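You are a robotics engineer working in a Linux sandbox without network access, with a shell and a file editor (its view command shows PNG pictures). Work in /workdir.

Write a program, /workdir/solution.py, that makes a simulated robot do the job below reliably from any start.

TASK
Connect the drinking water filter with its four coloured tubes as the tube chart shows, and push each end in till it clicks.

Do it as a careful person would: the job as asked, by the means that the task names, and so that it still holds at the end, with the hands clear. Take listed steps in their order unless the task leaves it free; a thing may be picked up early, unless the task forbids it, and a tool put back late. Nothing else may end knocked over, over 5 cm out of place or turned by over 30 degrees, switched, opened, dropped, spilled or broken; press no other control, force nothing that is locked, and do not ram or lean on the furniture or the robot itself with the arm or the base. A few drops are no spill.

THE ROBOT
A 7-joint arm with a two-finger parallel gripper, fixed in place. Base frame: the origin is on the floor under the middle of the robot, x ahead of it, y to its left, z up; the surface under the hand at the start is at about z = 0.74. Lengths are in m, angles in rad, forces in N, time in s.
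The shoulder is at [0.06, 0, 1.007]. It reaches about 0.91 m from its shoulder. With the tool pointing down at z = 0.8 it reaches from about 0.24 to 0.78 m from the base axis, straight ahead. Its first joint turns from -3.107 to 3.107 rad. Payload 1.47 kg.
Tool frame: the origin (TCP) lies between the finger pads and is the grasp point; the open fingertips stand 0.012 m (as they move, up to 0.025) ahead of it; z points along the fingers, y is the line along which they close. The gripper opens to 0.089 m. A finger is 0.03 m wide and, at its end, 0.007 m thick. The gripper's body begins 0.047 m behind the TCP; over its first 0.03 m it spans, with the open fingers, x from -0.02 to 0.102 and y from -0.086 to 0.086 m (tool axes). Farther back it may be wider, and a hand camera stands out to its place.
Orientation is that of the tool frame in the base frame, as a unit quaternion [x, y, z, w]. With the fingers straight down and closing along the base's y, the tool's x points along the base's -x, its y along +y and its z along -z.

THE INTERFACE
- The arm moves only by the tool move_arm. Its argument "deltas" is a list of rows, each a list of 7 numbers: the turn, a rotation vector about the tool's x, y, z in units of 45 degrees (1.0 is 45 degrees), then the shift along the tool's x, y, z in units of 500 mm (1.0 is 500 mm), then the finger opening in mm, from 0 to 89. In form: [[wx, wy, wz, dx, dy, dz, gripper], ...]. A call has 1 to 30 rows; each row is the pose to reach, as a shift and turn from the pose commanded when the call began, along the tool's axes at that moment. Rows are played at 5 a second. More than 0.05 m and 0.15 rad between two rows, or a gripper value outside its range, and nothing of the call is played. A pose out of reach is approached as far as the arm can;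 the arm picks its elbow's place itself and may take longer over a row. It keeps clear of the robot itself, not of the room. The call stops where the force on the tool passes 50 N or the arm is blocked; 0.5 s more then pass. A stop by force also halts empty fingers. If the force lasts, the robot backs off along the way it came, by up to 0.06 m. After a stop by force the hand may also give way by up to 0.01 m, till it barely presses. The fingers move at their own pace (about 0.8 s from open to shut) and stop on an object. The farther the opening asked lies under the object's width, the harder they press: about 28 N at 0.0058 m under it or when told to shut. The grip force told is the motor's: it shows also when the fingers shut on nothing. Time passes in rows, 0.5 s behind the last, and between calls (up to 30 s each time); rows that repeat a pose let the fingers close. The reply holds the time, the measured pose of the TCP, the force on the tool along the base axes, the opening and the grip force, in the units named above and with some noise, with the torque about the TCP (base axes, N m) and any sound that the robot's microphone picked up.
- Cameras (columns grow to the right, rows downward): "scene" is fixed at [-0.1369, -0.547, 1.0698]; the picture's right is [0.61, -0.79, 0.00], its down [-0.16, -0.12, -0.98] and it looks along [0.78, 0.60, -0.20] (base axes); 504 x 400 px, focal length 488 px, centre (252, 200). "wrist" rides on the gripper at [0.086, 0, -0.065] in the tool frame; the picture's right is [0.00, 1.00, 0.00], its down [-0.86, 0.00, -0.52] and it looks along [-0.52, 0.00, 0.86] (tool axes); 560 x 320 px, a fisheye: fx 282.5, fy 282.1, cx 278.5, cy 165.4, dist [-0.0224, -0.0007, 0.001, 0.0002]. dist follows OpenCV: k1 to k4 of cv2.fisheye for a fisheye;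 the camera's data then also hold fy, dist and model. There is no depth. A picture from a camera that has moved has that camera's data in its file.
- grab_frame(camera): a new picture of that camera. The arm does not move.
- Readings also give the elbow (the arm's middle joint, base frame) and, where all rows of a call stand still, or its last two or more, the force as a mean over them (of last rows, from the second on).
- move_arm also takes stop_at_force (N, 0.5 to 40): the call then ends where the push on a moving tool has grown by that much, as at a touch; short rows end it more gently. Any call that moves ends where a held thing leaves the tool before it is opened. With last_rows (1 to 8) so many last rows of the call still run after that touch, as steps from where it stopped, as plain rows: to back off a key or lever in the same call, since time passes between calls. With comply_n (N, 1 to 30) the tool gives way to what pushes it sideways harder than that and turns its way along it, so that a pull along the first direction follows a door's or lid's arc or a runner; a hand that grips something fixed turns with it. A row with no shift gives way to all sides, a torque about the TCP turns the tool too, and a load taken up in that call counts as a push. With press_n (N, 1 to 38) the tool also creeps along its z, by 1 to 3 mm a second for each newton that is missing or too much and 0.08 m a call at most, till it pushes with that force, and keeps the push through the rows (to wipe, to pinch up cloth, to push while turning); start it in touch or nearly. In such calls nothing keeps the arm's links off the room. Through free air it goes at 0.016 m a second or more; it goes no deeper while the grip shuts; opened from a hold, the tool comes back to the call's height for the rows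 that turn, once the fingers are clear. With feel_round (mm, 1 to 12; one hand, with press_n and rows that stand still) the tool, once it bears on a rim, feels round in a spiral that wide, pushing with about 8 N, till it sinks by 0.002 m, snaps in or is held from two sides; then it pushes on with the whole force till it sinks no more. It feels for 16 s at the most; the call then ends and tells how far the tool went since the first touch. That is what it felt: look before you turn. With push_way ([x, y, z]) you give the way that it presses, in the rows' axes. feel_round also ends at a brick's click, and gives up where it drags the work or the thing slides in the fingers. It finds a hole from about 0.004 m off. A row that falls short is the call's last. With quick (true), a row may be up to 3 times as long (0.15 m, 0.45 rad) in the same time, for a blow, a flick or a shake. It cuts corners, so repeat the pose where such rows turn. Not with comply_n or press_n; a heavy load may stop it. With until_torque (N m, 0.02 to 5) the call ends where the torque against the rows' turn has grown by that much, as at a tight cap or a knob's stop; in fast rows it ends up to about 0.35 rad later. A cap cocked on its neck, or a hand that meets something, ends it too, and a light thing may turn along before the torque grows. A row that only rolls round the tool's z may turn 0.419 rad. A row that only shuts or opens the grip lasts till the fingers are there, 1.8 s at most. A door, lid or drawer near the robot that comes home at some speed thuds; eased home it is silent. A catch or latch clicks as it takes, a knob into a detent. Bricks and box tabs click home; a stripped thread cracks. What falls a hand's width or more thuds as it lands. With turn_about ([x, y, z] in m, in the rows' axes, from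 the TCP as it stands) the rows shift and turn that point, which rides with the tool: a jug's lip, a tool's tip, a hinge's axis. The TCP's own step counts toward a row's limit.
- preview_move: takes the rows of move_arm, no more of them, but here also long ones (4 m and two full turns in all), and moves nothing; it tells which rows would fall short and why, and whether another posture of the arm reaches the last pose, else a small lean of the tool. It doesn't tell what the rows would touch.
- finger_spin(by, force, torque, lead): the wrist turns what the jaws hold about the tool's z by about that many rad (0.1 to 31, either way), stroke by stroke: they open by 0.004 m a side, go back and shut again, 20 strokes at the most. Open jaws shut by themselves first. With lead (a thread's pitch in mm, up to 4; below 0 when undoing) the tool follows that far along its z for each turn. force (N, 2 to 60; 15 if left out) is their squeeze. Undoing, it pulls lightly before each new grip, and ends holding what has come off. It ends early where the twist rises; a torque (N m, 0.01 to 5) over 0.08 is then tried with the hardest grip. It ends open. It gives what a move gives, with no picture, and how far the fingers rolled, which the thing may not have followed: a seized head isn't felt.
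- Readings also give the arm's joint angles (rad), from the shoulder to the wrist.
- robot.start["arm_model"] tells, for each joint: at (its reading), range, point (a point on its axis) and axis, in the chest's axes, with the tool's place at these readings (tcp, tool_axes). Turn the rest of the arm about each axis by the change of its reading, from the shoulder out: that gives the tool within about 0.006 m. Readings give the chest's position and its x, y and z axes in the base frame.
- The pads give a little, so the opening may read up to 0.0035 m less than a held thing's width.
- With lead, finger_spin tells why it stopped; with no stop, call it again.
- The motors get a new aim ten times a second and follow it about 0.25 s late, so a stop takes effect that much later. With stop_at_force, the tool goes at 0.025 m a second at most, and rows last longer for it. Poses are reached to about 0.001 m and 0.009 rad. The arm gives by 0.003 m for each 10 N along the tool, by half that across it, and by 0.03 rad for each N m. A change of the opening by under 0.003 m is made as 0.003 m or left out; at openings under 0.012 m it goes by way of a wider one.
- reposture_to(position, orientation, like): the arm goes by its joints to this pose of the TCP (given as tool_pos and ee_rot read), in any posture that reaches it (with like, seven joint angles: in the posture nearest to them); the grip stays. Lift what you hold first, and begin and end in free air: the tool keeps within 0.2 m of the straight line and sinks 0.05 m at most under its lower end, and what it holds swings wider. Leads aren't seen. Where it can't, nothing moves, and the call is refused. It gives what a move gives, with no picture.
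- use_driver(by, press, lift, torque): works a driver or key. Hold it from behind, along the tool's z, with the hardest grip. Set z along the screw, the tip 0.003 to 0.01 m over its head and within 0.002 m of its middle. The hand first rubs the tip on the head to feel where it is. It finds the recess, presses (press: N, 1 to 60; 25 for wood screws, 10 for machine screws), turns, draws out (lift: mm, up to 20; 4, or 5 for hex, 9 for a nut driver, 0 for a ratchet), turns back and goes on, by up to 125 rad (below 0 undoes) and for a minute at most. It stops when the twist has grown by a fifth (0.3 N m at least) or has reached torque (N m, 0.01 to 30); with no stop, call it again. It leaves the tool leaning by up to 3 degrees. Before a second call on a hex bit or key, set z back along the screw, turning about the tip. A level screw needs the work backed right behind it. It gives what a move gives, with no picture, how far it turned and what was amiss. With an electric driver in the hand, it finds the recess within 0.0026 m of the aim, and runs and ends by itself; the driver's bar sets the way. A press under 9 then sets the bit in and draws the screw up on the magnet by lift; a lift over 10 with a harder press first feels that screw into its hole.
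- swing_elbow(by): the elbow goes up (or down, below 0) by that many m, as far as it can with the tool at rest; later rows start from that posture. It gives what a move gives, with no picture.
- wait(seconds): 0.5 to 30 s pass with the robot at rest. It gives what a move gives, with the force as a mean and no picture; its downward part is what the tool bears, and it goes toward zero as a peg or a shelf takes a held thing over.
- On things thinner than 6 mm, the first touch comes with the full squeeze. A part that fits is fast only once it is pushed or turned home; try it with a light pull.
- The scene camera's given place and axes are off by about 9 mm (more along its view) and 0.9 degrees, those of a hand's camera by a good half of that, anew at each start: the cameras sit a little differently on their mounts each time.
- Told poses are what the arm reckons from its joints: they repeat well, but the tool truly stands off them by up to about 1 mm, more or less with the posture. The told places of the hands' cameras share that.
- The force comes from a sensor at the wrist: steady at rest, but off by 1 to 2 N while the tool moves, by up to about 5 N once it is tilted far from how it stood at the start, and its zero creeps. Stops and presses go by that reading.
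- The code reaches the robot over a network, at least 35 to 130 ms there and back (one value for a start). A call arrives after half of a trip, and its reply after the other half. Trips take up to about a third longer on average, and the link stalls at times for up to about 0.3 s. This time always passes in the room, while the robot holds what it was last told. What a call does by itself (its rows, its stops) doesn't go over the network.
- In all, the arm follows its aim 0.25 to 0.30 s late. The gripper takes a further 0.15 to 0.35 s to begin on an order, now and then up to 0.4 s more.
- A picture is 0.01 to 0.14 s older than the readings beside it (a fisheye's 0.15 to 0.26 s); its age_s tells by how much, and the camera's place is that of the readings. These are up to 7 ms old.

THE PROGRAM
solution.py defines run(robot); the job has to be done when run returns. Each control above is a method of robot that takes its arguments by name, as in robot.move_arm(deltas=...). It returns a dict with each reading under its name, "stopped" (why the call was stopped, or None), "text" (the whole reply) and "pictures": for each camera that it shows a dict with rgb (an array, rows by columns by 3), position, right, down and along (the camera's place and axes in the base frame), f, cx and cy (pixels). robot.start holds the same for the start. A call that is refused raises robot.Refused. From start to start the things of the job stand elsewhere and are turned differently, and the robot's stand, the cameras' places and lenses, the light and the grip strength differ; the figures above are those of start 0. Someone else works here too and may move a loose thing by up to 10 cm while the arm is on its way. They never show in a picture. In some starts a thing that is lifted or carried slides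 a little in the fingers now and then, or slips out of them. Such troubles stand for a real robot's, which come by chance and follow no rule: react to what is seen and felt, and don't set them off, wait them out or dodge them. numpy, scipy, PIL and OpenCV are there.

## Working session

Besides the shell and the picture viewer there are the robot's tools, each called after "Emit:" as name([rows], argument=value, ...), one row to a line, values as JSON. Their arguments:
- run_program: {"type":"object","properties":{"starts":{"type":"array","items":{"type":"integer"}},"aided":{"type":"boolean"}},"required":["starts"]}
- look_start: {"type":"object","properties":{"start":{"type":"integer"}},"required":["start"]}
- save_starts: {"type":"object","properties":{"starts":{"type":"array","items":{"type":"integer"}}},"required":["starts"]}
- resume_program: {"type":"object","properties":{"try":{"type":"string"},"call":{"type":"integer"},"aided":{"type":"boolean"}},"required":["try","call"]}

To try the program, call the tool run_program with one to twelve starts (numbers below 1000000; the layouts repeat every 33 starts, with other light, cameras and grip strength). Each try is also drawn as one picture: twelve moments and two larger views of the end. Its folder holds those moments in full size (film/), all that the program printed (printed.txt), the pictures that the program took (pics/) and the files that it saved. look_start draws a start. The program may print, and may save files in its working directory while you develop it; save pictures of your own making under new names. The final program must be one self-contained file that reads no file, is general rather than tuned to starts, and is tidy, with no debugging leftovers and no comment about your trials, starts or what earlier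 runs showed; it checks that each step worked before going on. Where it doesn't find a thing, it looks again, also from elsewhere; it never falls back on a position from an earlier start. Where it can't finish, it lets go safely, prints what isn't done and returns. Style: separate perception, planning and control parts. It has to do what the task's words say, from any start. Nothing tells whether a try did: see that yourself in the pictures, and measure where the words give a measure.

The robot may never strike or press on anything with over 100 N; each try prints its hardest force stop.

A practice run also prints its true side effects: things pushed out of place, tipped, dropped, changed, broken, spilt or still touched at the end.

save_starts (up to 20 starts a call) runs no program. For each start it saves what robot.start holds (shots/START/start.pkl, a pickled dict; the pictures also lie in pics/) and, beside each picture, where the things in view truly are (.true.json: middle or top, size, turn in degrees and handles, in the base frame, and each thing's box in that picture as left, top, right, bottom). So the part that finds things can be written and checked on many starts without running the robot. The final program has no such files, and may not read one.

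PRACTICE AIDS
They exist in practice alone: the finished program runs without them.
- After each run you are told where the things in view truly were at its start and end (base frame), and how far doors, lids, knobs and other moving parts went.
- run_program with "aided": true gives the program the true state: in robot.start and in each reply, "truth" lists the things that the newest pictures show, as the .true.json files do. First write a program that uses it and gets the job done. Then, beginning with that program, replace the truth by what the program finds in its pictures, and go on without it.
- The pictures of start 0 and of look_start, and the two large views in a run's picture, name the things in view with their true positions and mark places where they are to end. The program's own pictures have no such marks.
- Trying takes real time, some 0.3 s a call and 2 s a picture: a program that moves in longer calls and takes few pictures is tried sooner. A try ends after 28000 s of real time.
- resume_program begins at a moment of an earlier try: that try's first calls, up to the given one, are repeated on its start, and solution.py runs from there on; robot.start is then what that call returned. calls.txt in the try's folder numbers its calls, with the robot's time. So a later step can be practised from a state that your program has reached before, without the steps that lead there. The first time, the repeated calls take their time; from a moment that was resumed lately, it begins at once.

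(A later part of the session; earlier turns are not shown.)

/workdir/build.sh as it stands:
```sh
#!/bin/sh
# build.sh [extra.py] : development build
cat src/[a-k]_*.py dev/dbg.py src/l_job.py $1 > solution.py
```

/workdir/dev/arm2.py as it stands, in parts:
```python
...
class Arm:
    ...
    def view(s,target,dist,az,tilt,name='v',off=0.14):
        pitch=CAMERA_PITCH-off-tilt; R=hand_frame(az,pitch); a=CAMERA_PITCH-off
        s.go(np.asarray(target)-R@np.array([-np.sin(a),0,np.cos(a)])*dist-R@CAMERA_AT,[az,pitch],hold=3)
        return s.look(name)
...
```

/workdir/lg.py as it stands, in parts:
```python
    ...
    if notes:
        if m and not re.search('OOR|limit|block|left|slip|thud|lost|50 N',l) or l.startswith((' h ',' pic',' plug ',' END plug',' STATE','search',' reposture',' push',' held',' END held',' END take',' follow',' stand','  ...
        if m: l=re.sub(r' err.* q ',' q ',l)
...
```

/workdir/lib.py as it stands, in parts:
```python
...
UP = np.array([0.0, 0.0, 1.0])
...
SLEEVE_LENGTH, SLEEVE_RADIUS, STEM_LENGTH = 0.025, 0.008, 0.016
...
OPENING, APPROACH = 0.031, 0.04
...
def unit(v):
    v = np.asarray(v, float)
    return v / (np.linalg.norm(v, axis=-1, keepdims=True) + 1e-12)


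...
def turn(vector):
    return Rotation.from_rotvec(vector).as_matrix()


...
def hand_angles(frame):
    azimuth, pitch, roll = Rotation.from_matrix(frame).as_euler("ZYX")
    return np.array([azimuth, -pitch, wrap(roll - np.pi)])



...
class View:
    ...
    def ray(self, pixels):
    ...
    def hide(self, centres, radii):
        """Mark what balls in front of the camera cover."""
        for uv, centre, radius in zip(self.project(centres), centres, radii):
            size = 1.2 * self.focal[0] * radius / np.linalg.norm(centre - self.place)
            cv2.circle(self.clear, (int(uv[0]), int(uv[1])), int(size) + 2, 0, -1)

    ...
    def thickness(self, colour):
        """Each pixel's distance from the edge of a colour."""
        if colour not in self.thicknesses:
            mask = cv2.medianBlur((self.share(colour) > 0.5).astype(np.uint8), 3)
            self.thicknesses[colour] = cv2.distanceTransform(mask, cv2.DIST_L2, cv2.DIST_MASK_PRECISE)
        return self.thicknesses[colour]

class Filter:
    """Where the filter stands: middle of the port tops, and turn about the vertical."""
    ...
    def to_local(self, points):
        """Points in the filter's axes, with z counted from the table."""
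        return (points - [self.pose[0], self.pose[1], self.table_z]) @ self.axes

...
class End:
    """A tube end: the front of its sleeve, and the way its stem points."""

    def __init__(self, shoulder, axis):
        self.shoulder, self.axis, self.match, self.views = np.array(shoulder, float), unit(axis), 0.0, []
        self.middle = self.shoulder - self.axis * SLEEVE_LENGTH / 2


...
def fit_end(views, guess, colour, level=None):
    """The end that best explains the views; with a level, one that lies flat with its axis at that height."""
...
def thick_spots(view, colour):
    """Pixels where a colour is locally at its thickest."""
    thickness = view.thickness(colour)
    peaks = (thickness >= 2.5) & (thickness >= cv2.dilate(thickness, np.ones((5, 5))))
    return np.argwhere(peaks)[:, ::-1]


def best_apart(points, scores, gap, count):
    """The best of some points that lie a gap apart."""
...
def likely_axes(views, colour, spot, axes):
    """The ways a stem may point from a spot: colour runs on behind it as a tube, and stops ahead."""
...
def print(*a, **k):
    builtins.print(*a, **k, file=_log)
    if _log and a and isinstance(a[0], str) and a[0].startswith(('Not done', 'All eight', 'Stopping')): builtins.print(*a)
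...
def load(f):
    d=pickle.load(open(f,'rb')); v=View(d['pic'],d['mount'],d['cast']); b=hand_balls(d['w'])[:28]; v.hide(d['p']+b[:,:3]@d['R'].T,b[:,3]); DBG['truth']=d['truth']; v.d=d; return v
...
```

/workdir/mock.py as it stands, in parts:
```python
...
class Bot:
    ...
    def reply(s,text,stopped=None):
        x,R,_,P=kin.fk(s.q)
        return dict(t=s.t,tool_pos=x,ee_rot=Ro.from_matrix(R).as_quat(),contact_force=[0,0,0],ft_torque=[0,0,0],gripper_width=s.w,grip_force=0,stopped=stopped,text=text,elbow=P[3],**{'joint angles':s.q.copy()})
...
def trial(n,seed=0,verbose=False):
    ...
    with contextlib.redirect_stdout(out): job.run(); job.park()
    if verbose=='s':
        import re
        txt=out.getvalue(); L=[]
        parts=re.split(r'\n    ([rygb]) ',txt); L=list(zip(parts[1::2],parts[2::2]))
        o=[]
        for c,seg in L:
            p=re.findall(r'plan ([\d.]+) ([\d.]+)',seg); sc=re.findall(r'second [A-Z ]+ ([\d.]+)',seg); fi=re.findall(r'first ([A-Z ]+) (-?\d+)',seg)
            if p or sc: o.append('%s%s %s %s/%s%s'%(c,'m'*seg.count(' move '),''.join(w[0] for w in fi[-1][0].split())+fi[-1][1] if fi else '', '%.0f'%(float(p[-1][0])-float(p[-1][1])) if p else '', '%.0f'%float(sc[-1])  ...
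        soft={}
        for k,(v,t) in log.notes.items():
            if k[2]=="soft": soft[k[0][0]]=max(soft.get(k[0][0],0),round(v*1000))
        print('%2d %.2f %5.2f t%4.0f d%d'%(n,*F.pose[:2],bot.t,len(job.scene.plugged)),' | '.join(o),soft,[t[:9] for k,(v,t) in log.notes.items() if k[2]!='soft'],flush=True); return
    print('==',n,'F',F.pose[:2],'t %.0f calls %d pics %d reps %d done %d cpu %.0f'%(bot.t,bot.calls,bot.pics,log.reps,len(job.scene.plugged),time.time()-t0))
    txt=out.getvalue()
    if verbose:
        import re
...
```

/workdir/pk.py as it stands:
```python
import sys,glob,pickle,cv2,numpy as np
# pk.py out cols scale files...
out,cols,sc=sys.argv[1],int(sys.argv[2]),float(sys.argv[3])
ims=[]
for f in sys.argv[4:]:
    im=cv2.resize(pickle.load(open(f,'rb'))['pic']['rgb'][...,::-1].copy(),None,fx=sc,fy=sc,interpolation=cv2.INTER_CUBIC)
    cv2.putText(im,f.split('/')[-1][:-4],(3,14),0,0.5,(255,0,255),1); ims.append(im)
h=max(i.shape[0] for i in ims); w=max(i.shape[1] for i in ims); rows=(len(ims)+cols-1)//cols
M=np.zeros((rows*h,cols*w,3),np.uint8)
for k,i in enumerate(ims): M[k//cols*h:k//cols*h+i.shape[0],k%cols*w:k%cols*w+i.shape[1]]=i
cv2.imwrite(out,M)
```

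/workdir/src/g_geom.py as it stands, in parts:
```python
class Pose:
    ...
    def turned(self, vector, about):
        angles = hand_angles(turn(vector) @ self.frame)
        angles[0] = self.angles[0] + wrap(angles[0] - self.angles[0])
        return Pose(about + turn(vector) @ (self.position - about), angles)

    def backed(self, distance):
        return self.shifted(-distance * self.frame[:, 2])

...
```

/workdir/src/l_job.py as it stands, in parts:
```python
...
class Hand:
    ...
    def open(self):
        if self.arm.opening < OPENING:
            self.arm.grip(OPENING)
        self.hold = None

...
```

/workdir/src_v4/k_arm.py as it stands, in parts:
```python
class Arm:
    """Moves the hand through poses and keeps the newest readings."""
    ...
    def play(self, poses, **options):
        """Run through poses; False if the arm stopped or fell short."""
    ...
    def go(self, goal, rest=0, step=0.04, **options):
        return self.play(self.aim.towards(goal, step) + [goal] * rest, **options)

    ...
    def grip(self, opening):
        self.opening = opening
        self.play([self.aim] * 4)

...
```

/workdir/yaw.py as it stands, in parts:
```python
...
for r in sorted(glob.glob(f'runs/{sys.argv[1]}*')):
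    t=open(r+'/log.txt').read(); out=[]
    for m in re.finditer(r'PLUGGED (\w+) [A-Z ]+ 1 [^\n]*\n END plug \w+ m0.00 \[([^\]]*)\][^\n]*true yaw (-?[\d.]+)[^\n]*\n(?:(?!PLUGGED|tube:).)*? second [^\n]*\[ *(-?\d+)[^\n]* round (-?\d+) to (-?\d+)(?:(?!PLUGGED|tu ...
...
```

View /workdir/viz/b.png

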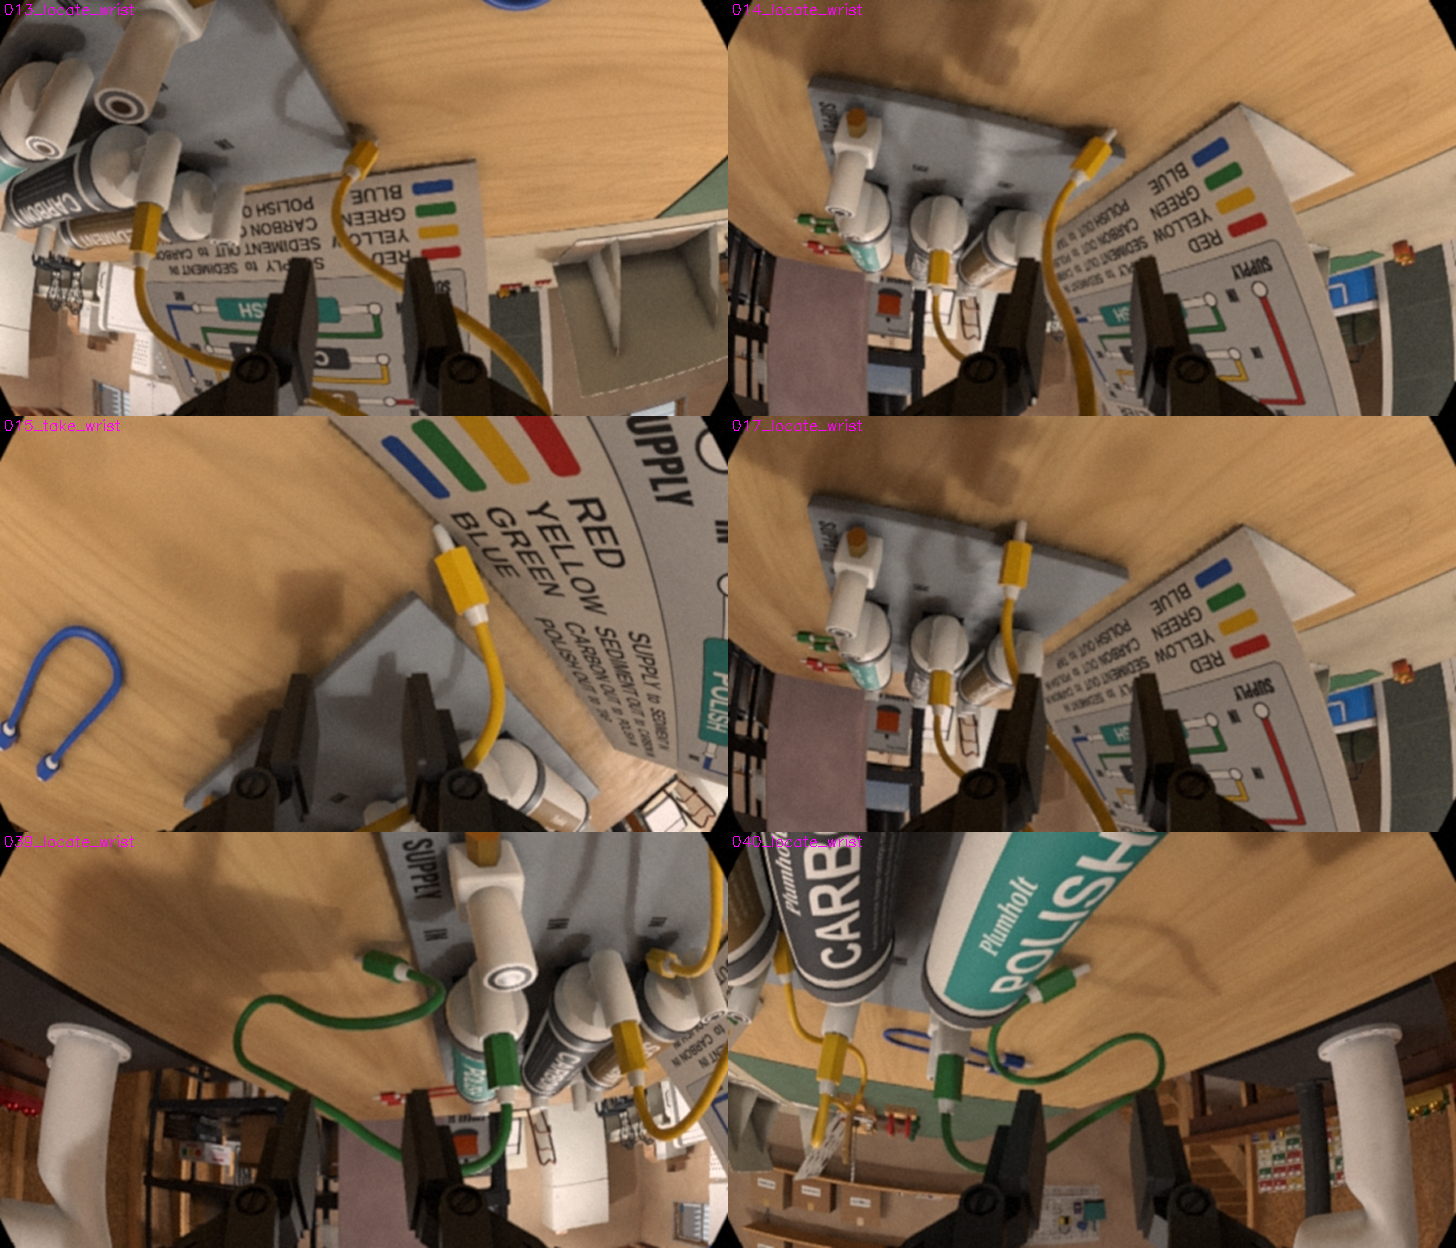

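```bash
cd /workdir && for s in 22 27 0; do echo == $s; python3 lg.py 020_start$s | grep -n "green" | cut -c1-130 | head -16; done
```

```text
== 22
21: 242 p28 END found2 green m0.90 [0.4415 -0.2587 0.7473] e [0.9 -0.3 0.4] tilt 90
22: 242 p28 END found2 green m0.90 [0.446 -0.2149 0.7457] e [1.3 0.4 -0.7] tilt 89
28: 326 p32 PLUGGED green POLISH IN 1 0.0005
29: 346 p36 END found3 green m0.83 [0.4965 0.0634 0.756] e [1. 0.7 1.1] tilt 17
35: 453 p39 PLUGGED green CARBON OUT 1 0.0015000000000000005
== 27
20: 188 p29 END found2 green m0.85 [0.4062 -0.114 0.7455] e [0.6 1.3 -1.1] tilt 90
21: 188 p29 END found2 green m0.79 [0.4091 -0.1579 0.7474] e [0.5 1.2 -0.6] tilt 89
27: 267 p33 PLUGGED green CARBON OUT 1 0.0005
28: 278 p35 END found2 green m0.72 [0.489 -0.0483 0.7478] e [0.7 0.3 0.6] tilt 83
29: 286 p37 END found3 green m0.80 [0.4885 -0.0484 0.7477] e [0.1 0.3 0.5] tilt 83
30: 286 p37The green tube: its free end cannot be reached.
31: 302 p40 END found2 green m0.83 [0.4887 -0.0479 0.7474] e [0.4 0.8 0.2] tilt 83
32: 302 p40The green tube: its free end cannot be reached.
33: 321 p43 END found2 green m0.82 [0.4886 -0.0479 0.7472] e [0.3 0.8 0.1] tilt 83
34: 321 p43The green tube: its free end cannot be reached.
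74: 863 p97 END found2 green m0.84 [0.608 -0.0389 0.7546] e [0.1 -0.6 0.4] tilt 27
77: 934 p100 PLUGGED green POLISH IN 1 0.0015000000000000005
== 0
15: 331 p47 END found2 green m0.91 [0.4815 -0.2142 0.7467] e [0.3 -0.6 -0.2] tilt 90
16: 331 p47 END found2 green m0.90 [0.5024 -0.2527 0.7479] e [0.2 -0.1 0.8] tilt 90
25: 432 p51 PLUGGED green POLISH IN 1 0.002
26: 622 p84 END found2 green m0.82 [0.4951 0.1554 0.7701] e [0.1 -0.1 -1.7] tilt 10
27: 622 p84The green tube: its free end cannot be reached.
28: 646 p87 END found2 green m0.82 [0.4961 0.1548 0.7719] e [1.2 -0.7 0.2] tilt 10
29: 646 p87The green tube: its free end cannot be reached.
30: 668 p90 END found2 green m0.82 [0.4961 0.1552 0.7722] e [1.2 -0.4 0.5] tilt 10
31: 668 p90The green tube: its free end cannot be reached.
73:1257 p157 END found2 green m0.74 [0.4957 0.1596 0.7718] e [1. 3.3 2.] tilt 10
74:1271 p159 END found2 green m0.74 [0.4957 0.1596 0.7718] e [1. 3.3 2.] tilt 10
75:1271 p159The green tube: its free end cannot be reached.
76:1294 p162 END found2 green m0.80 [0.4964 0.1568 0.7704] e [1.6 0.9 0.7] tilt 10
77:1294 p162The green tube: its free end cannot be reached.
```

```bash
cd /workdir && python3 pk.py viz/a.png 2 1.1 runs/020_start27/03[1245]_*.pkl runs/020_start0/08[34]_*.pkl runs/020_start22/0{13,14}_*.pkl; python3 lg.py 020_start27 180 290 n | cut -c1-150
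```

```text
 188 p29 END found2 green m0.85 [0.4062 -0.114 0.7455] e [0.6 1.3 -1.1] tilt 90
 188 p29 END found2 green m0.79 [0.4091 -0.1579 0.7474] e [0.5 1.2 -0.6] tilt 89
 188 p29 plan 4.3 1.3 lean 39 [-179. 51. -0.] 1
 207 p30 drag 0
 221 p31 areas [0. 367.]
 221 p31 first CARBON OUT 105 -1
 248 p32 touch [0. 0.] 4.1
 267 p33 PLUGGED green CARBON OUT 1 0.0005
 278 p35 END found2 green m0.72 [0.489 -0.0483 0.7478] e [0.7 0.3 0.6] tilt 83
 286 p37 END found3 green m0.80 [0.4885 -0.0484 0.7477] e [0.1 0.3 0.5] tilt 83
 286 p37The green tube: its free end cannot be reached.
```

View /workdir/viz/a.png

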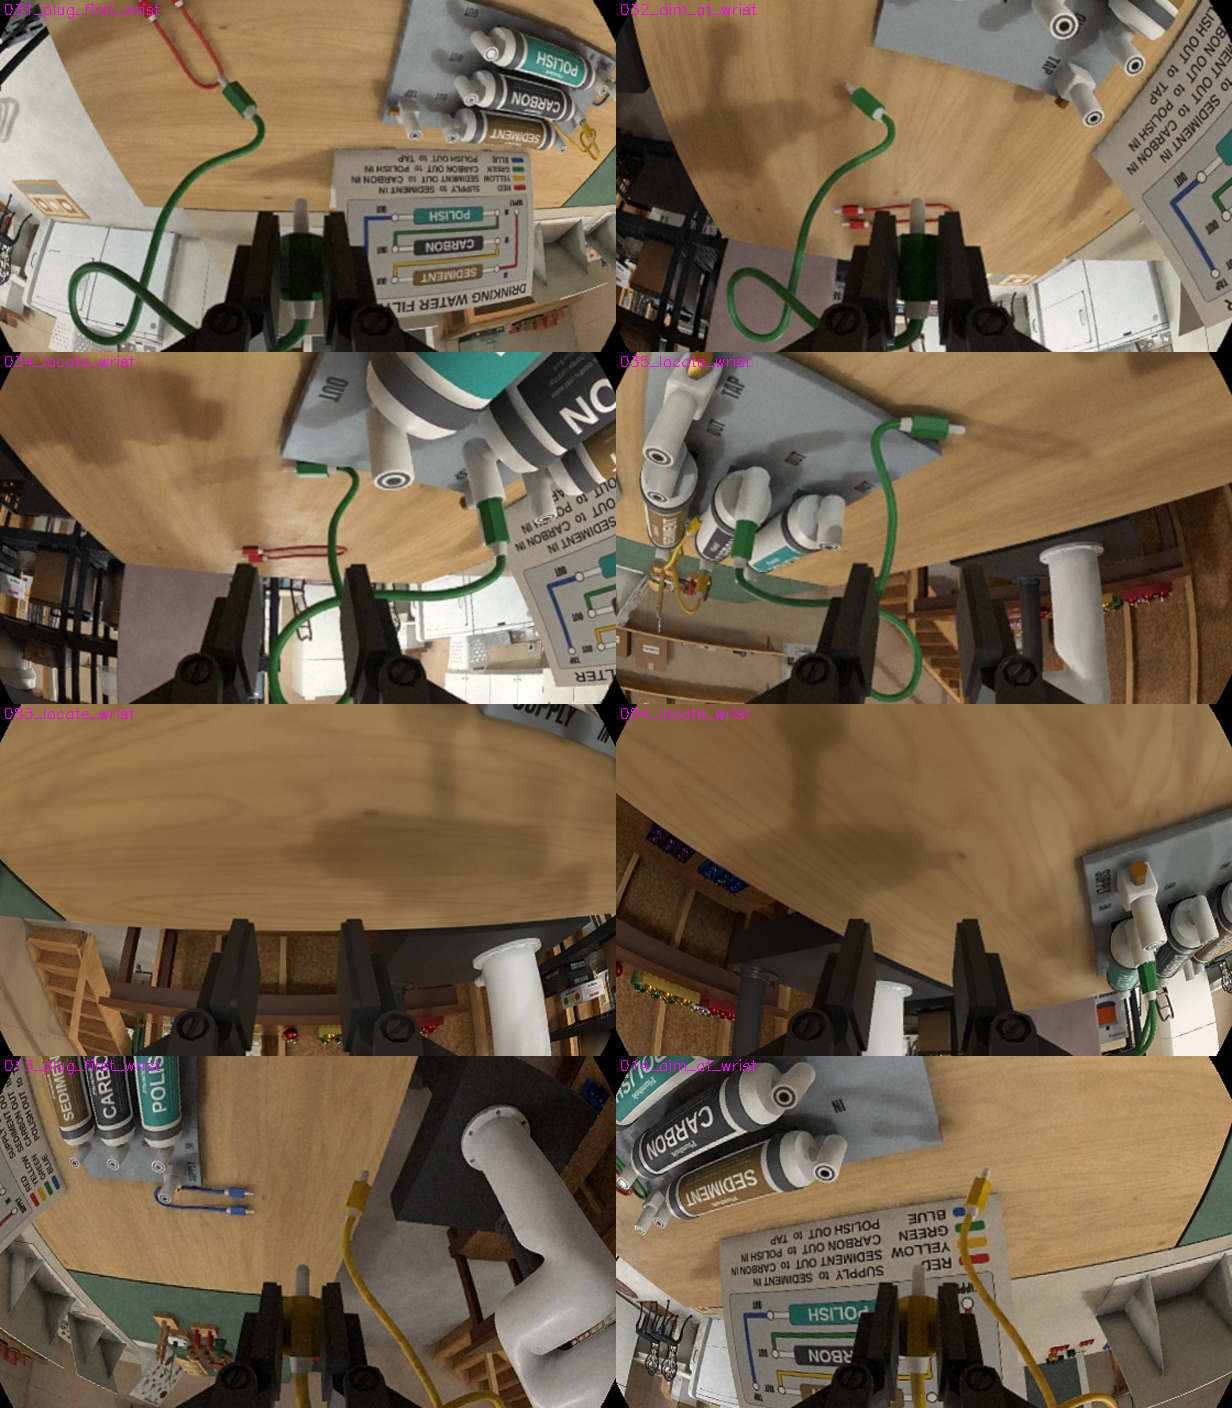

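```bash
cd /workdir && cat mklib.sh && cat > hang.py <<'E'
import glob,re,sys
from lib import *
rows=[]
for d in sorted(sum([glob.glob(f'runs/{r}_start*') for r in sys.argv[1:]],[])):
    try: L=open(d+'/log.txt').read().split('\n')
    except: continue
    for i,l in enumerate(L):
        m=re.match(r' +pic (\d+) plug_first',l)
        if not m: continue
        col=[x for x in L[i:i+4] if 'END held' in x]
        if not col: continue
        col=col[0].split()[2]
        f=glob.glob(f'{d}/{int(m[1]):03d}_*.pkl')[0]
        v=load(f); T=[t for t in v.d['truth'] if t['name']==col+' tube end']
        if len(T)<2: print(d[5:],col,'one end'); continue
        T.sort(key=lambda t: np.linalg.norm(np.array(t['centre'])-v.d['p']))
        az=hand_angles(v.d['R'])[0]; R=turn(UP*az)
        o=(np.array(T[1]['centre'])-T[0]['centre'])@R
        side=int(np.sign(-o[1]))
        rows.append((col in('red','blue'),d[5:],col,'off %4.0f aside %3.0f drop %3.0f tilt %3.0f held %3.0f'%(np.degrees(abs(np.arctan2(o[1],o[0]))),np.hypot(*o[:2])*1000,-o[2]*1000,T[1]['tilt'],T[0]['tilt']),f))
rows.sort(key=lambda r:(r[0],int(r[1].split('start')[1])))
for k in range(0,len(rows),2): print(' | '.join('%s %s %s'%(r[1].replace('_start','/'),r[2][0],r[3]) for r in rows[k:k+2]))
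import pickle; pickle.dump(rows,open('hang.pk','wb'))
E
sh mklib.sh; python3 hang.py 019 020
```

```text
cat src/a_head.py src/b_view.py src/c_filter.py src/d_colour.py src/e_ends.py src/g_geom.py src/h_room.py src/i_plan.py dev/dbg.py > lib.py
cat >> lib.py <<'F'
def load(f):
    d=pickle.load(open(f,'rb')); v=View(d['pic'],d['mount'],d['cast']); b=hand_balls(d['w'])[:28]; v.hide(d['p']+b[:,:3]@d['R'].T,b[:,3]); DBG['truth']=d['truth']; v.d=d; return v
def near(p,d): return lambda q:(np.linalg.norm(q-p,axis=1)<d)&(q[:,2]>0.742)
def overlay(views,ends,col,out='viz/a.png',half=40,k=4):
    rows=[]
    for e in ends:
        row=[]
        for v in views:
            c=v.project(e.middle).astype(int); uv=(np.mgrid[0:2*half*k,0:2*half*k].transpose(2,1,0)+0.5)/k-0.5-half+c
            im=cv2.remap(v.rgb[...,::-1].copy(),*uv.astype(np.float32).transpose(2,0,1),cv2.INTER_CUBIC); im=(255*(im/255.)**0.7).astype(np.uint8)
            sh=cv2.remap(v.share(col),*uv.astype(np.float32).transpose(2,0,1),cv2.INTER_LINEAR)
            m=draw_end(e,v.place,v.ray(uv.reshape(-1,2)),1e-5)[0].reshape(uv.shape[:2])
            for mm,cc in((sh,(255,0,255)),(m,(255,255,0))): cv2.drawContours(im,cv2.findContours((mm>0.5).astype(np.uint8),cv2.RETR_LIST,cv2.CHAIN_APPROX_NONE)[0],-1,cc,1)
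            row.append(im)
        rows.append(np.hstack(row))
    cv2.imwrite(out,np.vstack(rows))
F
020/0 g off  175 aside  92 drop 153 tilt  26 held  25 | 019/4 g off  142 aside  89 drop 159 tilt  17 held  18
020/6 y off  169 aside  90 drop 148 tilt  23 held  18 | 020/6 g off  148 aside 131 drop 196 tilt  13 held  32
020/9 y off  127 aside  70 drop 124 tilt  28 held  33 | 020/9 g off  141 aside  88 drop 158 tilt  17 held  18
020/10 y off  142 aside  90 drop 164 tilt  16 held  18 | 020/10 g off  161 aside 104 drop 194 tilt  18 held  33
020/11 y off  140 aside  91 drop 163 tilt  16 held  18 | 020/11 g off  140 aside  89 drop 158 tilt  16 held  17
020/13 y off  142 aside  90 drop 164 tilt  16 held  18 | 020/13 g off  148 aside  81 drop 167 tilt  19 held  30
020/15 y off  139 aside  91 drop 175 tilt  17 held  17 | 020/15 g off  173 aside  73 drop 111 tilt  14 held  19
020/16 y off  117 aside  84 drop 197 tilt   9 held  24 | 020/16 g off  105 aside  53 drop 155 tilt  48 held  32
020/20 y off  144 aside  92 drop 200 tilt  19 held  24 | 020/20 g off  103 aside  60 drop 163 tilt  39 held  32
020/22 y off  134 aside  65 drop 125 tilt  26 held  18 | 020/22 g off  146 aside  84 drop 131 tilt  22 held  18
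020/27 y off  124 aside  70 drop 129 tilt  18 held  24 | 020/27 g off  118 aside  60 drop 139 tilt  46 held  17
020/30 y off  150 aside 105 drop 201 tilt  17 held  32 | 020/30 g off  129 aside  82 drop 150 tilt  17 held  20
019/0 r off  133 aside  46 drop  32 tilt  14 held  18 | 020/0 r off  131 aside  45 drop  31 tilt  14 held  18
020/0 b off  136 aside  47 drop  33 tilt  14 held  20 | 019/3 r off  145 aside  37 drop  26 tilt  17 held  18
020/6 r off  134 aside  49 drop  35 tilt  16 held  18 | 020/6 b off  131 aside  46 drop  32 tilt  14 held  18
019/8 r off  143 aside  58 drop  49 tilt  18 held  32 | 020/9 r off  134 aside  49 drop  35 tilt  15 held  20
020/9 b off  132 aside  46 drop  32 tilt  14 held  18 | 020/10 r off  131 aside  45 drop  32 tilt  14 held  18
020/10 b off  132 aside  47 drop  31 tilt  14 held  18 | 020/11 b off  138 aside  51 drop  38 tilt  16 held  23
020/13 r off  141 aside  54 drop  42 tilt  17 held  26 | 020/13 b off  139 aside  50 drop  38 tilt  16 held  22
020/15 r off  138 aside  51 drop  38 tilt  16 held  24 | 020/15 b off  146 aside  49 drop  36 tilt  20 held  24
020/16 r off  130 aside  45 drop  31 tilt  14 held  18 | 020/16 b off  136 aside  49 drop  36 tilt  15 held  21
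020/20 r off  132 aside  45 drop  31 tilt  14 held  18 | 020/20 b off  159 aside  27 drop  21 tilt  17 held  17
020/22 r off  130 aside  47 drop  32 tilt  14 held  18 | 020/22 b off  132 aside  45 drop  32 tilt  14 held  18
020/27 r off  132 aside  46 drop  31 tilt  14 held  18 | 020/27 b off  132 aside  45 drop  31 tilt  14 held  18
020/30 r off  139 aside  51 drop  37 tilt  16 held  23 | 020/30 b off  151 aside  24 drop  40 tilt  26 held  18
```

```bash
cd /workdir && cat > t30.py <<'E'
from lib import *
import pickle,time
def find_single(view, colour, held):
    uv = thick_spots(view, colour)
    radius = view.thickness(colour)[uv[:, 1], uv[:, 0]] + 0.5
    points = view.place + view.ray(uv) * (view.focal[0] * SLEEVE_RADIUS / radius)[:, None]
    offset = points - held.middle
    keep = (np.linalg.norm(offset[:, :2], axis=1) < 0.17) & (offset[:, 2] < 0.01) & (offset[:, 2] > -0.26)
    axes = unit([v for v in itertools.product(range(-8, 9), repeat=3) if np.abs(v).max() == 8]); axes = axes[axes[:,2] < -0.4]
    ends = [fit_end([view], End(spot + axis * SLEEVE_LENGTH / 2, axis), colour) for spot in best_apart(points[keep], radius[keep], 0.02, 5) for axis in likely_axes([view], colour, spot, axes)]
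    return sorted(ends, key=lambda e: -e.match)
for short,d,col,txt,f in pickle.load(open('hang.pk','rb')):
    v=load(f); T=[t for t in v.d['truth'] if t['name']==col+' tube end']; T.sort(key=lambda t: np.linalg.norm(np.array(t['centre'])-v.d['p']))
    held=End(np.array(T[0]['centre'])-UP*0.0054,-UP); v.hide(held.middle[None],[0.012])
    t=time.time(); E=find_single(v,col,held); R=turn(UP*hand_angles(v.d['R'])[0])
    s=''
    for e in E[:2]:
        s+=' | m%.2f err %s tilt %.0f'%(e.match,(((e.shoulder-0.0054*e.axis)-T[1]['centre'])@R*1000).round(),np.degrees(np.arccos(-e.axis[2])))
    print(d[4:].replace('start',''),col[0],len(E),'true %.0f'%T[1]['tilt'],s.replace('.',' ') if 0 else s)
E
python3 t30.py | sed 's/  */ /g; s/\. / /g; s/\.\]/]/g'
```

```text
0 g 9 true 26 | m0.85 err [18 0 13] tilt 47 | m0.83 err [16 0 16] tilt 19
4 g 9 true 17 | m0.79 err [ -8 1 -10] tilt 28 | m0.79 err [-3 -1 -9] tilt 49
6 y 6 true 23 | m0.87 err [ 2 -1 1] tilt 22 | m0.57 err [-7 1 4] tilt 52
6 g 9 true 13 | m0.82 err [ 72 -69 185] tilt 21 | m0.82 err [ 78 -70 188] tilt 14
9 y 9 true 28 | m0.90 err [-7 -3 -7] tilt 31 | m0.88 err [-3 -1 -6] tilt 50
9 g 9 true 17 | m0.86 err [ -9 2 -10] tilt 20 | m0.84 err [-4 -0 -8] tilt 47
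10 y 12 true 16 | m0.89 err [ 9 -2 10] tilt 13 | m0.89 err [ 9 -2 11] tilt 13
10 g 6 true 18 | m0.83 err [-8 -0 -9] tilt 24 | m0.82 err [ -6 -0 -12] tilt 51
11 y 9 true 16 | m0.84 err [14 -5 18] tilt 5 | m0.81 err [10 -4 7] tilt 47
11 g 15 true 16 | m0.86 err [27 -8 32] tilt 2 | m0.85 err [28 -9 33] tilt 2
13 y 6 true 16 | m0.86 err [12 -4 13] tilt 11 | m0.84 err [10 -4 6] tilt 46
13 g 9 true 19 | m0.84 err [-1 -1 -2] tilt 23 | m0.84 err [-1 -1 -2] tilt 23
15 y 9 true 17 | m0.88 err [18 7 25] tilt 7 | m0.88 err [18 7 25] tilt 7
15 g 6 true 14 | m0.89 err [-5 1 -4] tilt 20 | m0.86 err [ 2 1 -2] tilt 43
16 y 9 true 9 | m0.75 err [-12 -3 -16] tilt 9 | m0.74 err [-11 -3 -15] tilt 9
16 g 15 true 48 | m0.88 err [ -7 -56 150] tilt 11 | m0.87 err [ -3 -56 152] tilt 10
20 y 9 true 19 | m0.80 err [ 65 54 200] tilt 21 | m0.80 err [ 63 54 200] tilt 15
20 g 15 true 39 | m0.84 err [-10 4 -14] tilt 39 | m0.84 err [-10 4 -14] tilt 39
22 y 9 true 26 | m0.90 err [-7 0 -6] tilt 26 | m0.90 err [-7 0 -6] tilt 26
22 g 12 true 22 | m0.88 err [-7 -1 -7] tilt 28 | m0.86 err [-0 0 -3] tilt 45
27 y 9 true 18 | m0.87 err [6 2 7] tilt 16 | m0.87 err [ 3 0 -0] tilt 48
27 g 15 true 46 | m0.82 err [-11 4 -15] tilt 54 | m0.69 err [-21 -58 129] tilt 14
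30 y 9 true 17 | m0.85 err [ 40 51 188] tilt 20 | m0.85 err [ 51 51 192] tilt 14
30 g 15 true 17 | m0.60 err [ 80 -73 141] tilt 36 | m0.55 err [ 83 -72 143] tilt 36
0 r 6 true 14 | m0.91 err [1 1 1] tilt 20 | m0.87 err [7 2 2] tilt 33
0 r 6 true 14 | m0.90 err [0 0 1] tilt 20 | m0.90 err [0 0 1] tilt 20
0 b 6 true 14 | m0.90 err [11 -3 6] tilt 29 | m0.87 err [12 -3 5] tilt 35
3 r 3 true 17 | m0.58 err [29 19 26] tilt 14 | m0.00 err [20 19 22] tilt 53
6 r 6 true 16 | m0.82 err [3 0 2] tilt 18 | m0.78 err [8 2 3] tilt 34
6 b 12 true 14 | m0.89 err [-2 -0 0] tilt 18 | m0.89 err [-2 -0 0] tilt 18
8 r 9 true 18 | m0.81 err [ 3 -2 2] tilt 22 | m0.79 err [ 7 -3 3] tilt 38
9 r 6 true 15 | m0.93 err [1 0 1] tilt 17 | m0.79 err [35 35 36] tilt 41
9 b 6 true 14 | m0.93 err [ 0 -1 0] tilt 17 | m0.90 err [ 5 -2 1] tilt 33
10 r 6 true 14 | m0.85 err [2 1 2] tilt 20 | m0.85 err [2 1 2] tilt 21
10 b 6 true 14 | m0.93 err [-3 0 -0] tilt 15 | m0.89 err [ 2 -1 0] tilt 31
11 b 9 true 16 | m0.86 err [-0 0 1] tilt 19 | m0.84 err [ 3 -1 1] tilt 36
13 r 6 true 17 | m0.84 err [3 1 0] tilt 21 | m0.54 err [-30 -6 -18] tilt 44
13 b 6 true 16 | m0.84 err [11 -3 4] tilt 36 | m0.83 err [ 42 -33 39] tilt 40
15 r 9 true 16 | m0.82 err [ 2 -1 0] tilt 21 | m0.82 err [ 2 -1 0] tilt 21
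15 b 6 true 20 | m0.87 err [ 30 -29 33] tilt 18 | m0.86 err [ 33 -29 34] tilt 19
16 r 12 true 14 | m0.89 err [ 32 -39 34] tilt 6 | m0.86 err [ 0 -1 -1] tilt 18
16 b 6 true 15 | m0.84 err [-1 1 -0] tilt 19 | m0.84 err [-1 1 -0] tilt 20
20 r 6 true 14 | m0.86 err [3 1 3] tilt 18 | m0.83 err [8 2 4] tilt 32
20 b 15 true 17 | m0.86 err [-122 13 -63] tilt 36 | m0.85 err [-123 14 -63] tilt 40
22 r 6 true 14 | m0.92 err [2 1 1] tilt 17 | m0.92 err [2 1 1] tilt 17
22 b 12 true 14 | m0.89 err [-0 -0 1] tilt 20 | m0.86 err [ 4 -2 2] tilt 34
27 r 9 true 14 | m0.88 err [ 7 -2 2] tilt 26 | m0.88 err [ 9 -3 3] tilt 28
27 b 9 true 14 | m0.88 err [ 4 -1 1] tilt 23 | m0.85 err [ 30 -33 32] tilt 28
30 r 9 true 16 | m0.87 err [0 1 0] tilt 16 | m0.87 err [0 1 0] tilt 16
30 b 15 true 26 | m0.82 err [-26 -2 -17] tilt 14 | m0.75 err [14 1 9] tilt 17
```

```bash
cd /workdir && python3 lg.py 020_start30 | grep -A9 "first POLISH OUT\|first TAP" | cut -c1-140 | head -14;  python3 lg.py 020_start20 | grep -A12 "first POLISH OUT\|first TAP" | cut -c1-140 | head -14; cat t21.py; ls runs/020_start30/*.pk | tr '\n' ' '
```

```text
 568 p46 first TAP -82 1
 592 p47 touch [0. 0.] 4.2
 610 p48 PLUGGED blue TAP 1 0.0005
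 616 p50 END found2 blue m0.71 [0.5955 -0.1319 0.7846] e [-1.3 -1. 0.5] tilt 24
 627 p52 END found2 blue m0.76 [0.5965 -0.1313 0.7845] e [-0.1 -0.3 0.3] tilt 24
 627 p52The blue tube: its free end cannot be reached.
 660 p55 END found2 blue m0.76 [0.5952 -0.1323 0.7846] e [-1.1 -1.2 0.3] tilt 24
 660 p55The blue tube: its free end cannot be reached.
 678 p58 END found2 blue m0.81 [0.5948 -0.1329 0.7849] e [-1.4 -1.8 0.5] tilt 24
 678 p58The blue tube: its free end cannot be reached.
 769 p66 first POLISH OUT -158 -1
 794 p67 touch [0. 0.] 4.6
 815 p68 PLUGGED blue POLISH OUT 1 0.0015000000000000005
 821 p70 END found2 blue m0.67 [0.5297 -0.1479 0.8086] e [0.4 -4.4 4.] tilt 11
 830 p72 END found3 blue m0.83 [0.5318 -0.1386 0.8043] e [1.4 -0.4 2.6] tilt 11
 830 p72 second TAP 1.2 0.8 lean 32 [-76. -42. -5.] round 24 to -112
 864 p74 touch [0. 0.] 3.6
 886 p75 PLUGGED blue TAP 1 0.002
 894 p78 inspect {'SEDIMENT OUT': (2.9), 'CARBON OUT': (3.1), 'TAP': (3.0), 'POLISH OUT': (2.6)}
 910 p81 inspect {'CARBON IN': (3.7), 'POLISH IN': (3.3), 'SUPPLY': (1.8), 'SEDIMENT IN': (3.2)}
 912 p81All eight ends are home.
from lib import *
import sys
for pose in ([0.59,0,0.8163,0],[0.55,0.05,0.8163,0.05],[0.66,0.1,0.8163,0]):
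    sc=Scene(Filter(pose))
    for tube in TUBES[:2]:
        room=sc.room(without=tube); P=FirstPlanner(tube,room)
        print(tube.colour,pose,'ways',np.degrees(P.ways).round().astype(int).tolist()[:3])
        for port,l in P.later.items():
            print(' ',port.ljust(12),' '.join('%2.0f'%v for v in l))
        for side in (1,-1):
            h=Hold.planned(np.radians(39),0.011); c,p,a=P.best(h,side); print('   side',side,round(c,1),p,np.degrees(a).round(),'way',np.degrees(hanging_azimuth(tube,a,side)).round()%360)
        sc.plugged|=set(tube.ports)
print(' '*14,' '.join('%2d'%(w//10) for w in range(0,360,15)))
runs/020_start30/state01.pk runs/020_start30/state02.pk runs/020_start30/state03.pk runs/020_start30/state04.pk runs/020_start30/state05.pk runs/020_start30/state06.pk runs/020_start30/state07.pk runs/020_start30/state08.pk runs/020_start30/state09.pk runs/020_start30/state10.pk runs/020_start30/state11.pk runs/020_start30/state12.pk runs/020_start30/state13.pk runs/020_start30/state14.pk runs/020_start30/state15.pk runs/020_start30/state16.pk runs/020_start30/state17.pk runs/020_start30/state18.pk runs/020_start30/state19.pk runs/020_start30/state20.pk runs/020_start30/state21.pk runs/020_start30/state22.pk 
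```

```bash
cd /workdir && python3 pk.py viz/a.png 2 1.0 runs/020_start30/0{46,50,51,52}_*.pkl; python3 - <<'E'
from lib import *
import pickle
s=pickle.load(open('runs/020_start30/state09.pk','rb')); print(s['pose'], s['plugged'], s['hanging'].get('blue'))
F=Filter(s['pose']); print(F.to_local(np.array([0.5965,-0.1313,0.7845])))
E
```

```text
[ 0.5461  0.0384  0.8162 -0.0218] {'CARBON OUT', 'CARBON IN', 'SEDIMENT OUT', 'POLISH IN', 'SEDIMENT IN', 'TAP', 'SUPPLY'} (array([ 0.5965, -0.1313,  0.7845]), array([-0.4347, -0.0002, -0.9006]))
[ 0.0541 -0.1686  0.0446]
```

View /workdir/viz/a.png

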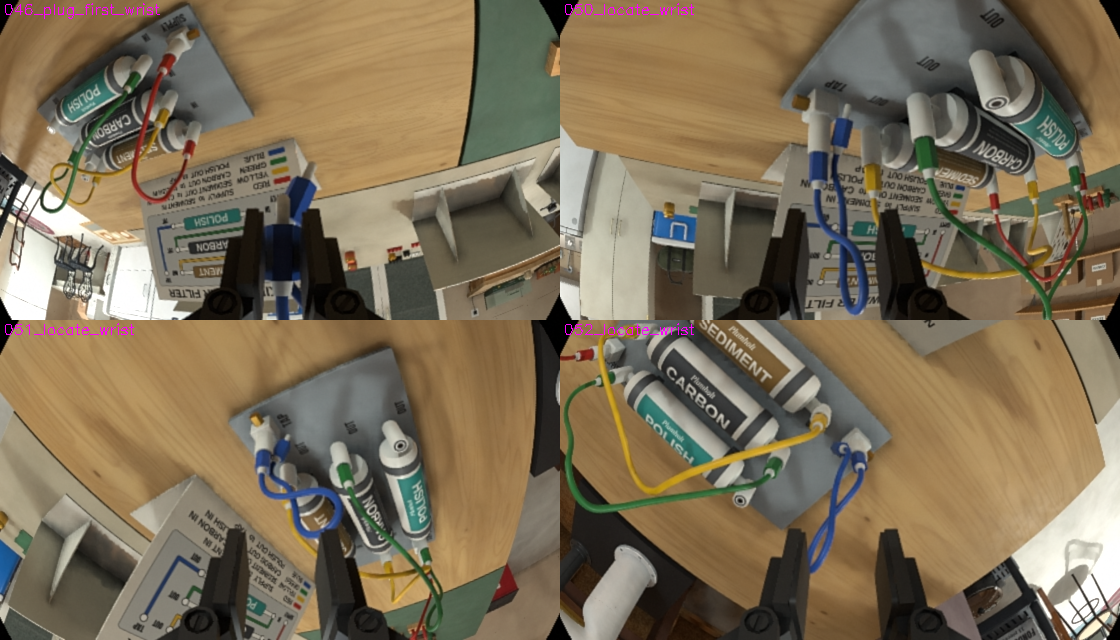

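```bash
cd /workdir && cat dev/e9.py | head -40; grep -n "" runs/020_start30/calls.txt | awk '$0 ~ /60[0-9]\.|61[0-2]\./' | cut -c1-120 | head -20; python3 lg.py 020_start30 600 612 | cut -c1-200
```

```text
class Done(Exception): pass
def exp_insert(self, top, azimuth):
    arm = self.arm
    def touch(offset, force, start, step=0.001):
        above = self.hold.upright(top + offset + UP * start, azimuth)
        arm.play(arm.aim.towards(arm.aim.shifted(UP * (above.position[2] - arm.aim.position[2])), 0.01) + [above, above])
        t0 = arm.reply['t']
        ok = arm.go(above.shifted(-UP * (start - 0.003)), step=step, stop_at_force=force)
        return '%s%.1f' % ('-' if ok else '', (self.end().shoulder - top)[2] * 1000)
    self.carry(arm.aim.towards(self.hold.upright(top + UP * 0.023, azimuth), 0.02))
    a, b = heading(azimuth), heading(azimuth + np.pi / 2)
    for name, way, force, offs in (('lat', b, 3, (-9, -7, -5, -4, -3, -2, -1, 0, 1, 2, 3, 4, 5, 7)), ('along', a, 3, (-7, -5, -4, -3, -2, -1, 0, 1, 2, 3, 4, 5, 7)),
                                   ('lat', b, 6, (-7, -5, -4, -3, -2, -1, 5, 4, 3, 2, 1)), ('along', a, 6, (-7, -5, -4, -3, -2, -1, 5, 4, 3, 2, 1)), ('edge', a, 6, (9, 10, 11, 12, 13, 14, 15))):
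        t0 = arm.reply['t']
        builtins.print(name, force, ' '.join('%d:%s' % (o, touch(way * o / 1000, force, 0.019)) for o in offs), 'w', arm.width, 'dt %.1f' % ((arm.reply['t'] - t0) / len(offs)))
        arm.go(arm.aim.shifted(UP * 0.02))
        r = arm.robot.grab_frame(camera="wrist"); dbg_pic(arm, r, np.zeros(6), np.ones(3), 'probe'); dbg_end(self.end(), self.colour, 'held')
    raise Done
Hand.insert = exp_insert
def run(robot):
    job = Job(robot)
    job.connect_all = lambda: None
    job.run()
    tube = TUBES[2] if job.scene.filter.pose[1] > 0.03 else TUBES[1]
    job.hand.colour = tube.colour
    builtins.print(tube.colour)
    try:
        job.plug_first(tube)
    except Done:
        pass
285:285 600.1 s move_arm
286:286 601.2 s move_arm
287:287 602.4 s move_arm
288:288 603.6 s move_arm
289:289 604.3 s move_arm
290:290 606.1 s move_arm
291:291 610.5 s move_arm
292:292 610.5 s grab_frame
293:293 612.0 s move_arm
294:294 612.0 s grab_frame
 t=600.1 [0.6186 -0.169 0.8444] [-79 -38 -1] err [3.4 -1.3 10.4] F [1.9, 0.6, 14.5] w 0.0168 q [-0.3 0.9 -0.4 1.1 0.7 1.7 0.7] el 1.14
 h [-0.3 0.2 5.8]
 push 5.8 [1.8 0.4 14.5] [-0.03 0.04 0.01] [-79.1 -38.2 -0.7]
 h [-0.3 0.2 5.8]
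 t=601.2 [0.616 -0.1695 0.8439] [-87 -38 -1] err [3.4 -2.3 12.2] F [-0.8, -0.2, 18.4] w 0.0168 q [-0.3 0.8 -0.4 1.3 0.8 1.6 0.7] el 1.16
 h [0. 0.2 5.4]
 push 5.4 [-0.9 -0.4 18.4] [0.03 -0.02 -0.01] [-86.9 -38.4 -0.7]
 h [0. 0.2 5.4]
 t=602.4 [0.6186 -0.1688 0.8433] [-79 -38 -1] err [4.4 -1.5 14.] F [1.6, -0.5, 21.0] w 0.0168 q [-0.3 0.9 -0.4 1.1 0.7 1.7 0.7] el 1.14
 h [-0.5 0.4 4.7]
 push 4.7 [1.5 -0.7 21.] [0.08 0.03 -0.01] [-79. -38.2 -1.]
 h [-0.5 0.4 4.7]
 t=603.6 [0.6157 -0.1699 0.8395] [-87 -39 -1] err [4.2 -2.7 12.5] F [2.3, -1.3, 17.3] w 0.0168 q [-0.3 0.9 -0.4 1.3 0.8 1.6 0.7] el 1.16 heard: snap
 h [-0.3 -0.1 1.1]
 push 1.1 [2.2 -1.5 17.3] [0.12 -0.01 0.07] [-86.8 -38.7 -0.8]
 t=604.3 [0.6158 -0.17 0.8394] [-87 -39 -1] err [0.1 -0.1 -0.1] F [-1.2, 1.9, 1.2] w 0.0168 q [-0.3 0.9 -0.4 1.2 0.8 1.6 0.7] el 1.16
 t=606.1 [0.6163 -0.1703 0.8399] [-87 -39 -1] err [0.6 -0.4 0.4] F [0.0, 0.3, 0.1] w 0.0308 q [-0.3 0.9 -0.4 1.3 0.8 1.6 0.7] el 1.16
 t=610.5 [0.6201 -0.2266 0.9103] [-87 -39 -1] err [0.1 -0.6 0.5] F [0.0, 0.2, -0.3] w 0.0308 q [-0.4 1. -0.3 0.9 0.8 1.8 0.8] el 1.14
 pic 48 confirm
 plug blue 0.77 0.5
 PLUGGED blue TAP 1 0.0005
 END plug blue m0.00 [0.6144 -0.1477 0.8162] az+90 -90 tilt 0.0 err [0.4 0.3 -0.4] true yaw 5.0 tilt 0
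 STATE 8 call None
 t=612.0 [0.5786 -0.2397 0.9188] [-90 -39 0] err [-0.1 -0.1 0.] F [0.3, -0.1, 0.1] w 0.0308 q [-0.4 0.8 -0.4 1.2 0.8 1.8 0.7] el 1.18
 pic 49 locate
```

```bash
cd /workdir && cat > dev/e10.py <<'E'

def run(robot):
    arm = Arm(robot)
    top = np.array([0.6144, -0.1477, 0.8162])
    def show(tag):
        builtins.print(tag, np.degrees(arm.pose.angles).round(1), arm.wrench.round(2).tolist(), arm.width, arm.reply['stopped'])
    show('start')
    for k in range(10):
        arm.play([arm.aim.turned(UP * -0.05, top)] * 3, until_torque=0.25)
        show('turn')
        if abs(arm.wrench[1, 2]) > 0.25: break
    arm.go(arm.pose)
    arm.grip(OPENING)
    arm.go(arm.aim.backed(0.07))
    r = robot.grab_frame(camera='wrist')
    builtins.print([(t['name'], np.round(t['centre'], 4), t.get('yaw')) for t in r['truth'] if 'blue' in t['name'] or 'filter' in t['name']])
E
sh build.sh dev/e10.py
```

```text
(no output)
```

Emit:
resume_program(try="020_start30", call=289, aided=true)

```text
start 30: the program ran to its end; ended at 620 s after 14 calls; force stops 0; side effects: none; picture: runs/021_start30/film.png
truly, at the start (base frame, m): red tube middle [0.546, -0.311, 0.744]; red tube end middle [0.445, -0.309, 0.747], turned -79.0 degrees; red tube end middle [0.454, -0.352, 0.747], turned -79.0 degrees; yellow tube middle [0.625, 0.337, 0.744]; yellow tube end middle [0.495, 0.345, 0.747], turned -84.0 degrees; yellow tube end middle [0.5, 0.302, 0.747], turned -84.0 degrees; green tube middle [0.486, -0.139, 0.759]; green tube end middle [0.372, -0.077, 0.747], turned -103.0 degrees; green tube end middle [0.362, -0.119, 0.747], turned -103.0 degrees; blue tube middle [0.51, 0.367, 0.744]; blue tube end middle [0.433, 0.394, 0.747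], turned -123.0 degrees; blue tube end middle [0.41, 0.356, 0.747], turned -122.0 degrees; drinking water filter middle [0.546, 0.039, 0.778], turned -91.0 degrees
truly, at the end (base frame, m): red tube middle [0.549, 0.19, 0.911]; red tube end middle [0.62, 0.162, 0.822], turned -127.0 degrees; red tube end middle [0.478, 0.225, 0.822], turned -120.0 degrees; yellow tube middle [0.547, 0.026, 0.906]; yellow tube end middle [0.615, -0.088, 0.822], turned 25.0 degrees; yellow tube end middle [0.548, 0.163, 0.822], turned -101.0 degrees; green tube middle [0.498, 0.043, 0.925]; green tube end middle [0.476, 0.165, 0.822], turned 173.0 degrees; green tube end middle [0.543, -0.086, 0.822], turned -152.0 degrees; blue tube middle [0.59, -0.129, 0.888]; blue tube end middle [0.614, -0.148, 0.822], turned -24.0 degrees; blue tube end middle [0.603, -0.125, 0.787], turned -16.0 degrees; drinking water filter middle [0.546, 0.039, 0.778], turned -91.0 degrees; tube chart middle [0.845, 0.086, 0.873], turned -88.0 degrees
start [-86.8 -38.9  -1. ] [[-1.2, 1.9, 1.2], [0.1, 0.07, 0.02]] 0.0168 None
turn [-90.  -38.7  -1. ] [[-2.2, 0.5, -2.0], [0.01, 0.05, 0.05]] 0.0168 None
turn [-92.7 -39.   -0.9] [[-3.7, 1.2, -0.9], [0.06, 0.1, 0.07]] 0.0168 None
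turn [-95.5 -38.5  -0.9] [[-2.8, 0.7, -2.3], [-0.03, 0.12, 0.08]] 0.0168 None
turn [-98.6 -38.7  -1.1] [[-4.2, 1.7, -0.2], [0.05, 0.18, 0.14]] 0.0168 None
turn [-101.4  -39.    -0.9] [[-3.2, 1.6, -0.6], [0.04, 0.15, 0.11]] 0.0168 None
turn [-104.3  -38.4   -0.8] [[-2.5, 0.5, -2.4], [0.04, 0.14, 0.1]] 0.0168 None
turn [-106.8  -38.8   -0.8] [[-3.2, 0.6, -1.2], [-0.01, 0.15, 0.09]] 0.0168 None
turn [-110.   -38.6   -1.1] [[-2.4, 0.8, -3.0], [-0.02, 0.1, 0.06]] 0.0168 None
turn [-113.1  -38.8   -1.1] [[-2.2, 1.5, -2.5], [0.0, 0.1, 0.06]] 0.0168 None
turn [-115.9  -38.9   -1. ] [[-3.5, 1.4, -1.2], [0.03, 0.16, 0.12]] 0.0168 None
[('blue tube', array([ 0.59 , -0.129,  0.888]), None), ('blue tube end', array([ 0.614, -0.148,  0.822]), -24.0), ('blue tube end', array([ 0.603, -0.125,  0.787]), -16.0), ('drinking water filter', array([0.546, 0.039, 0.778]), -91.0)]
```

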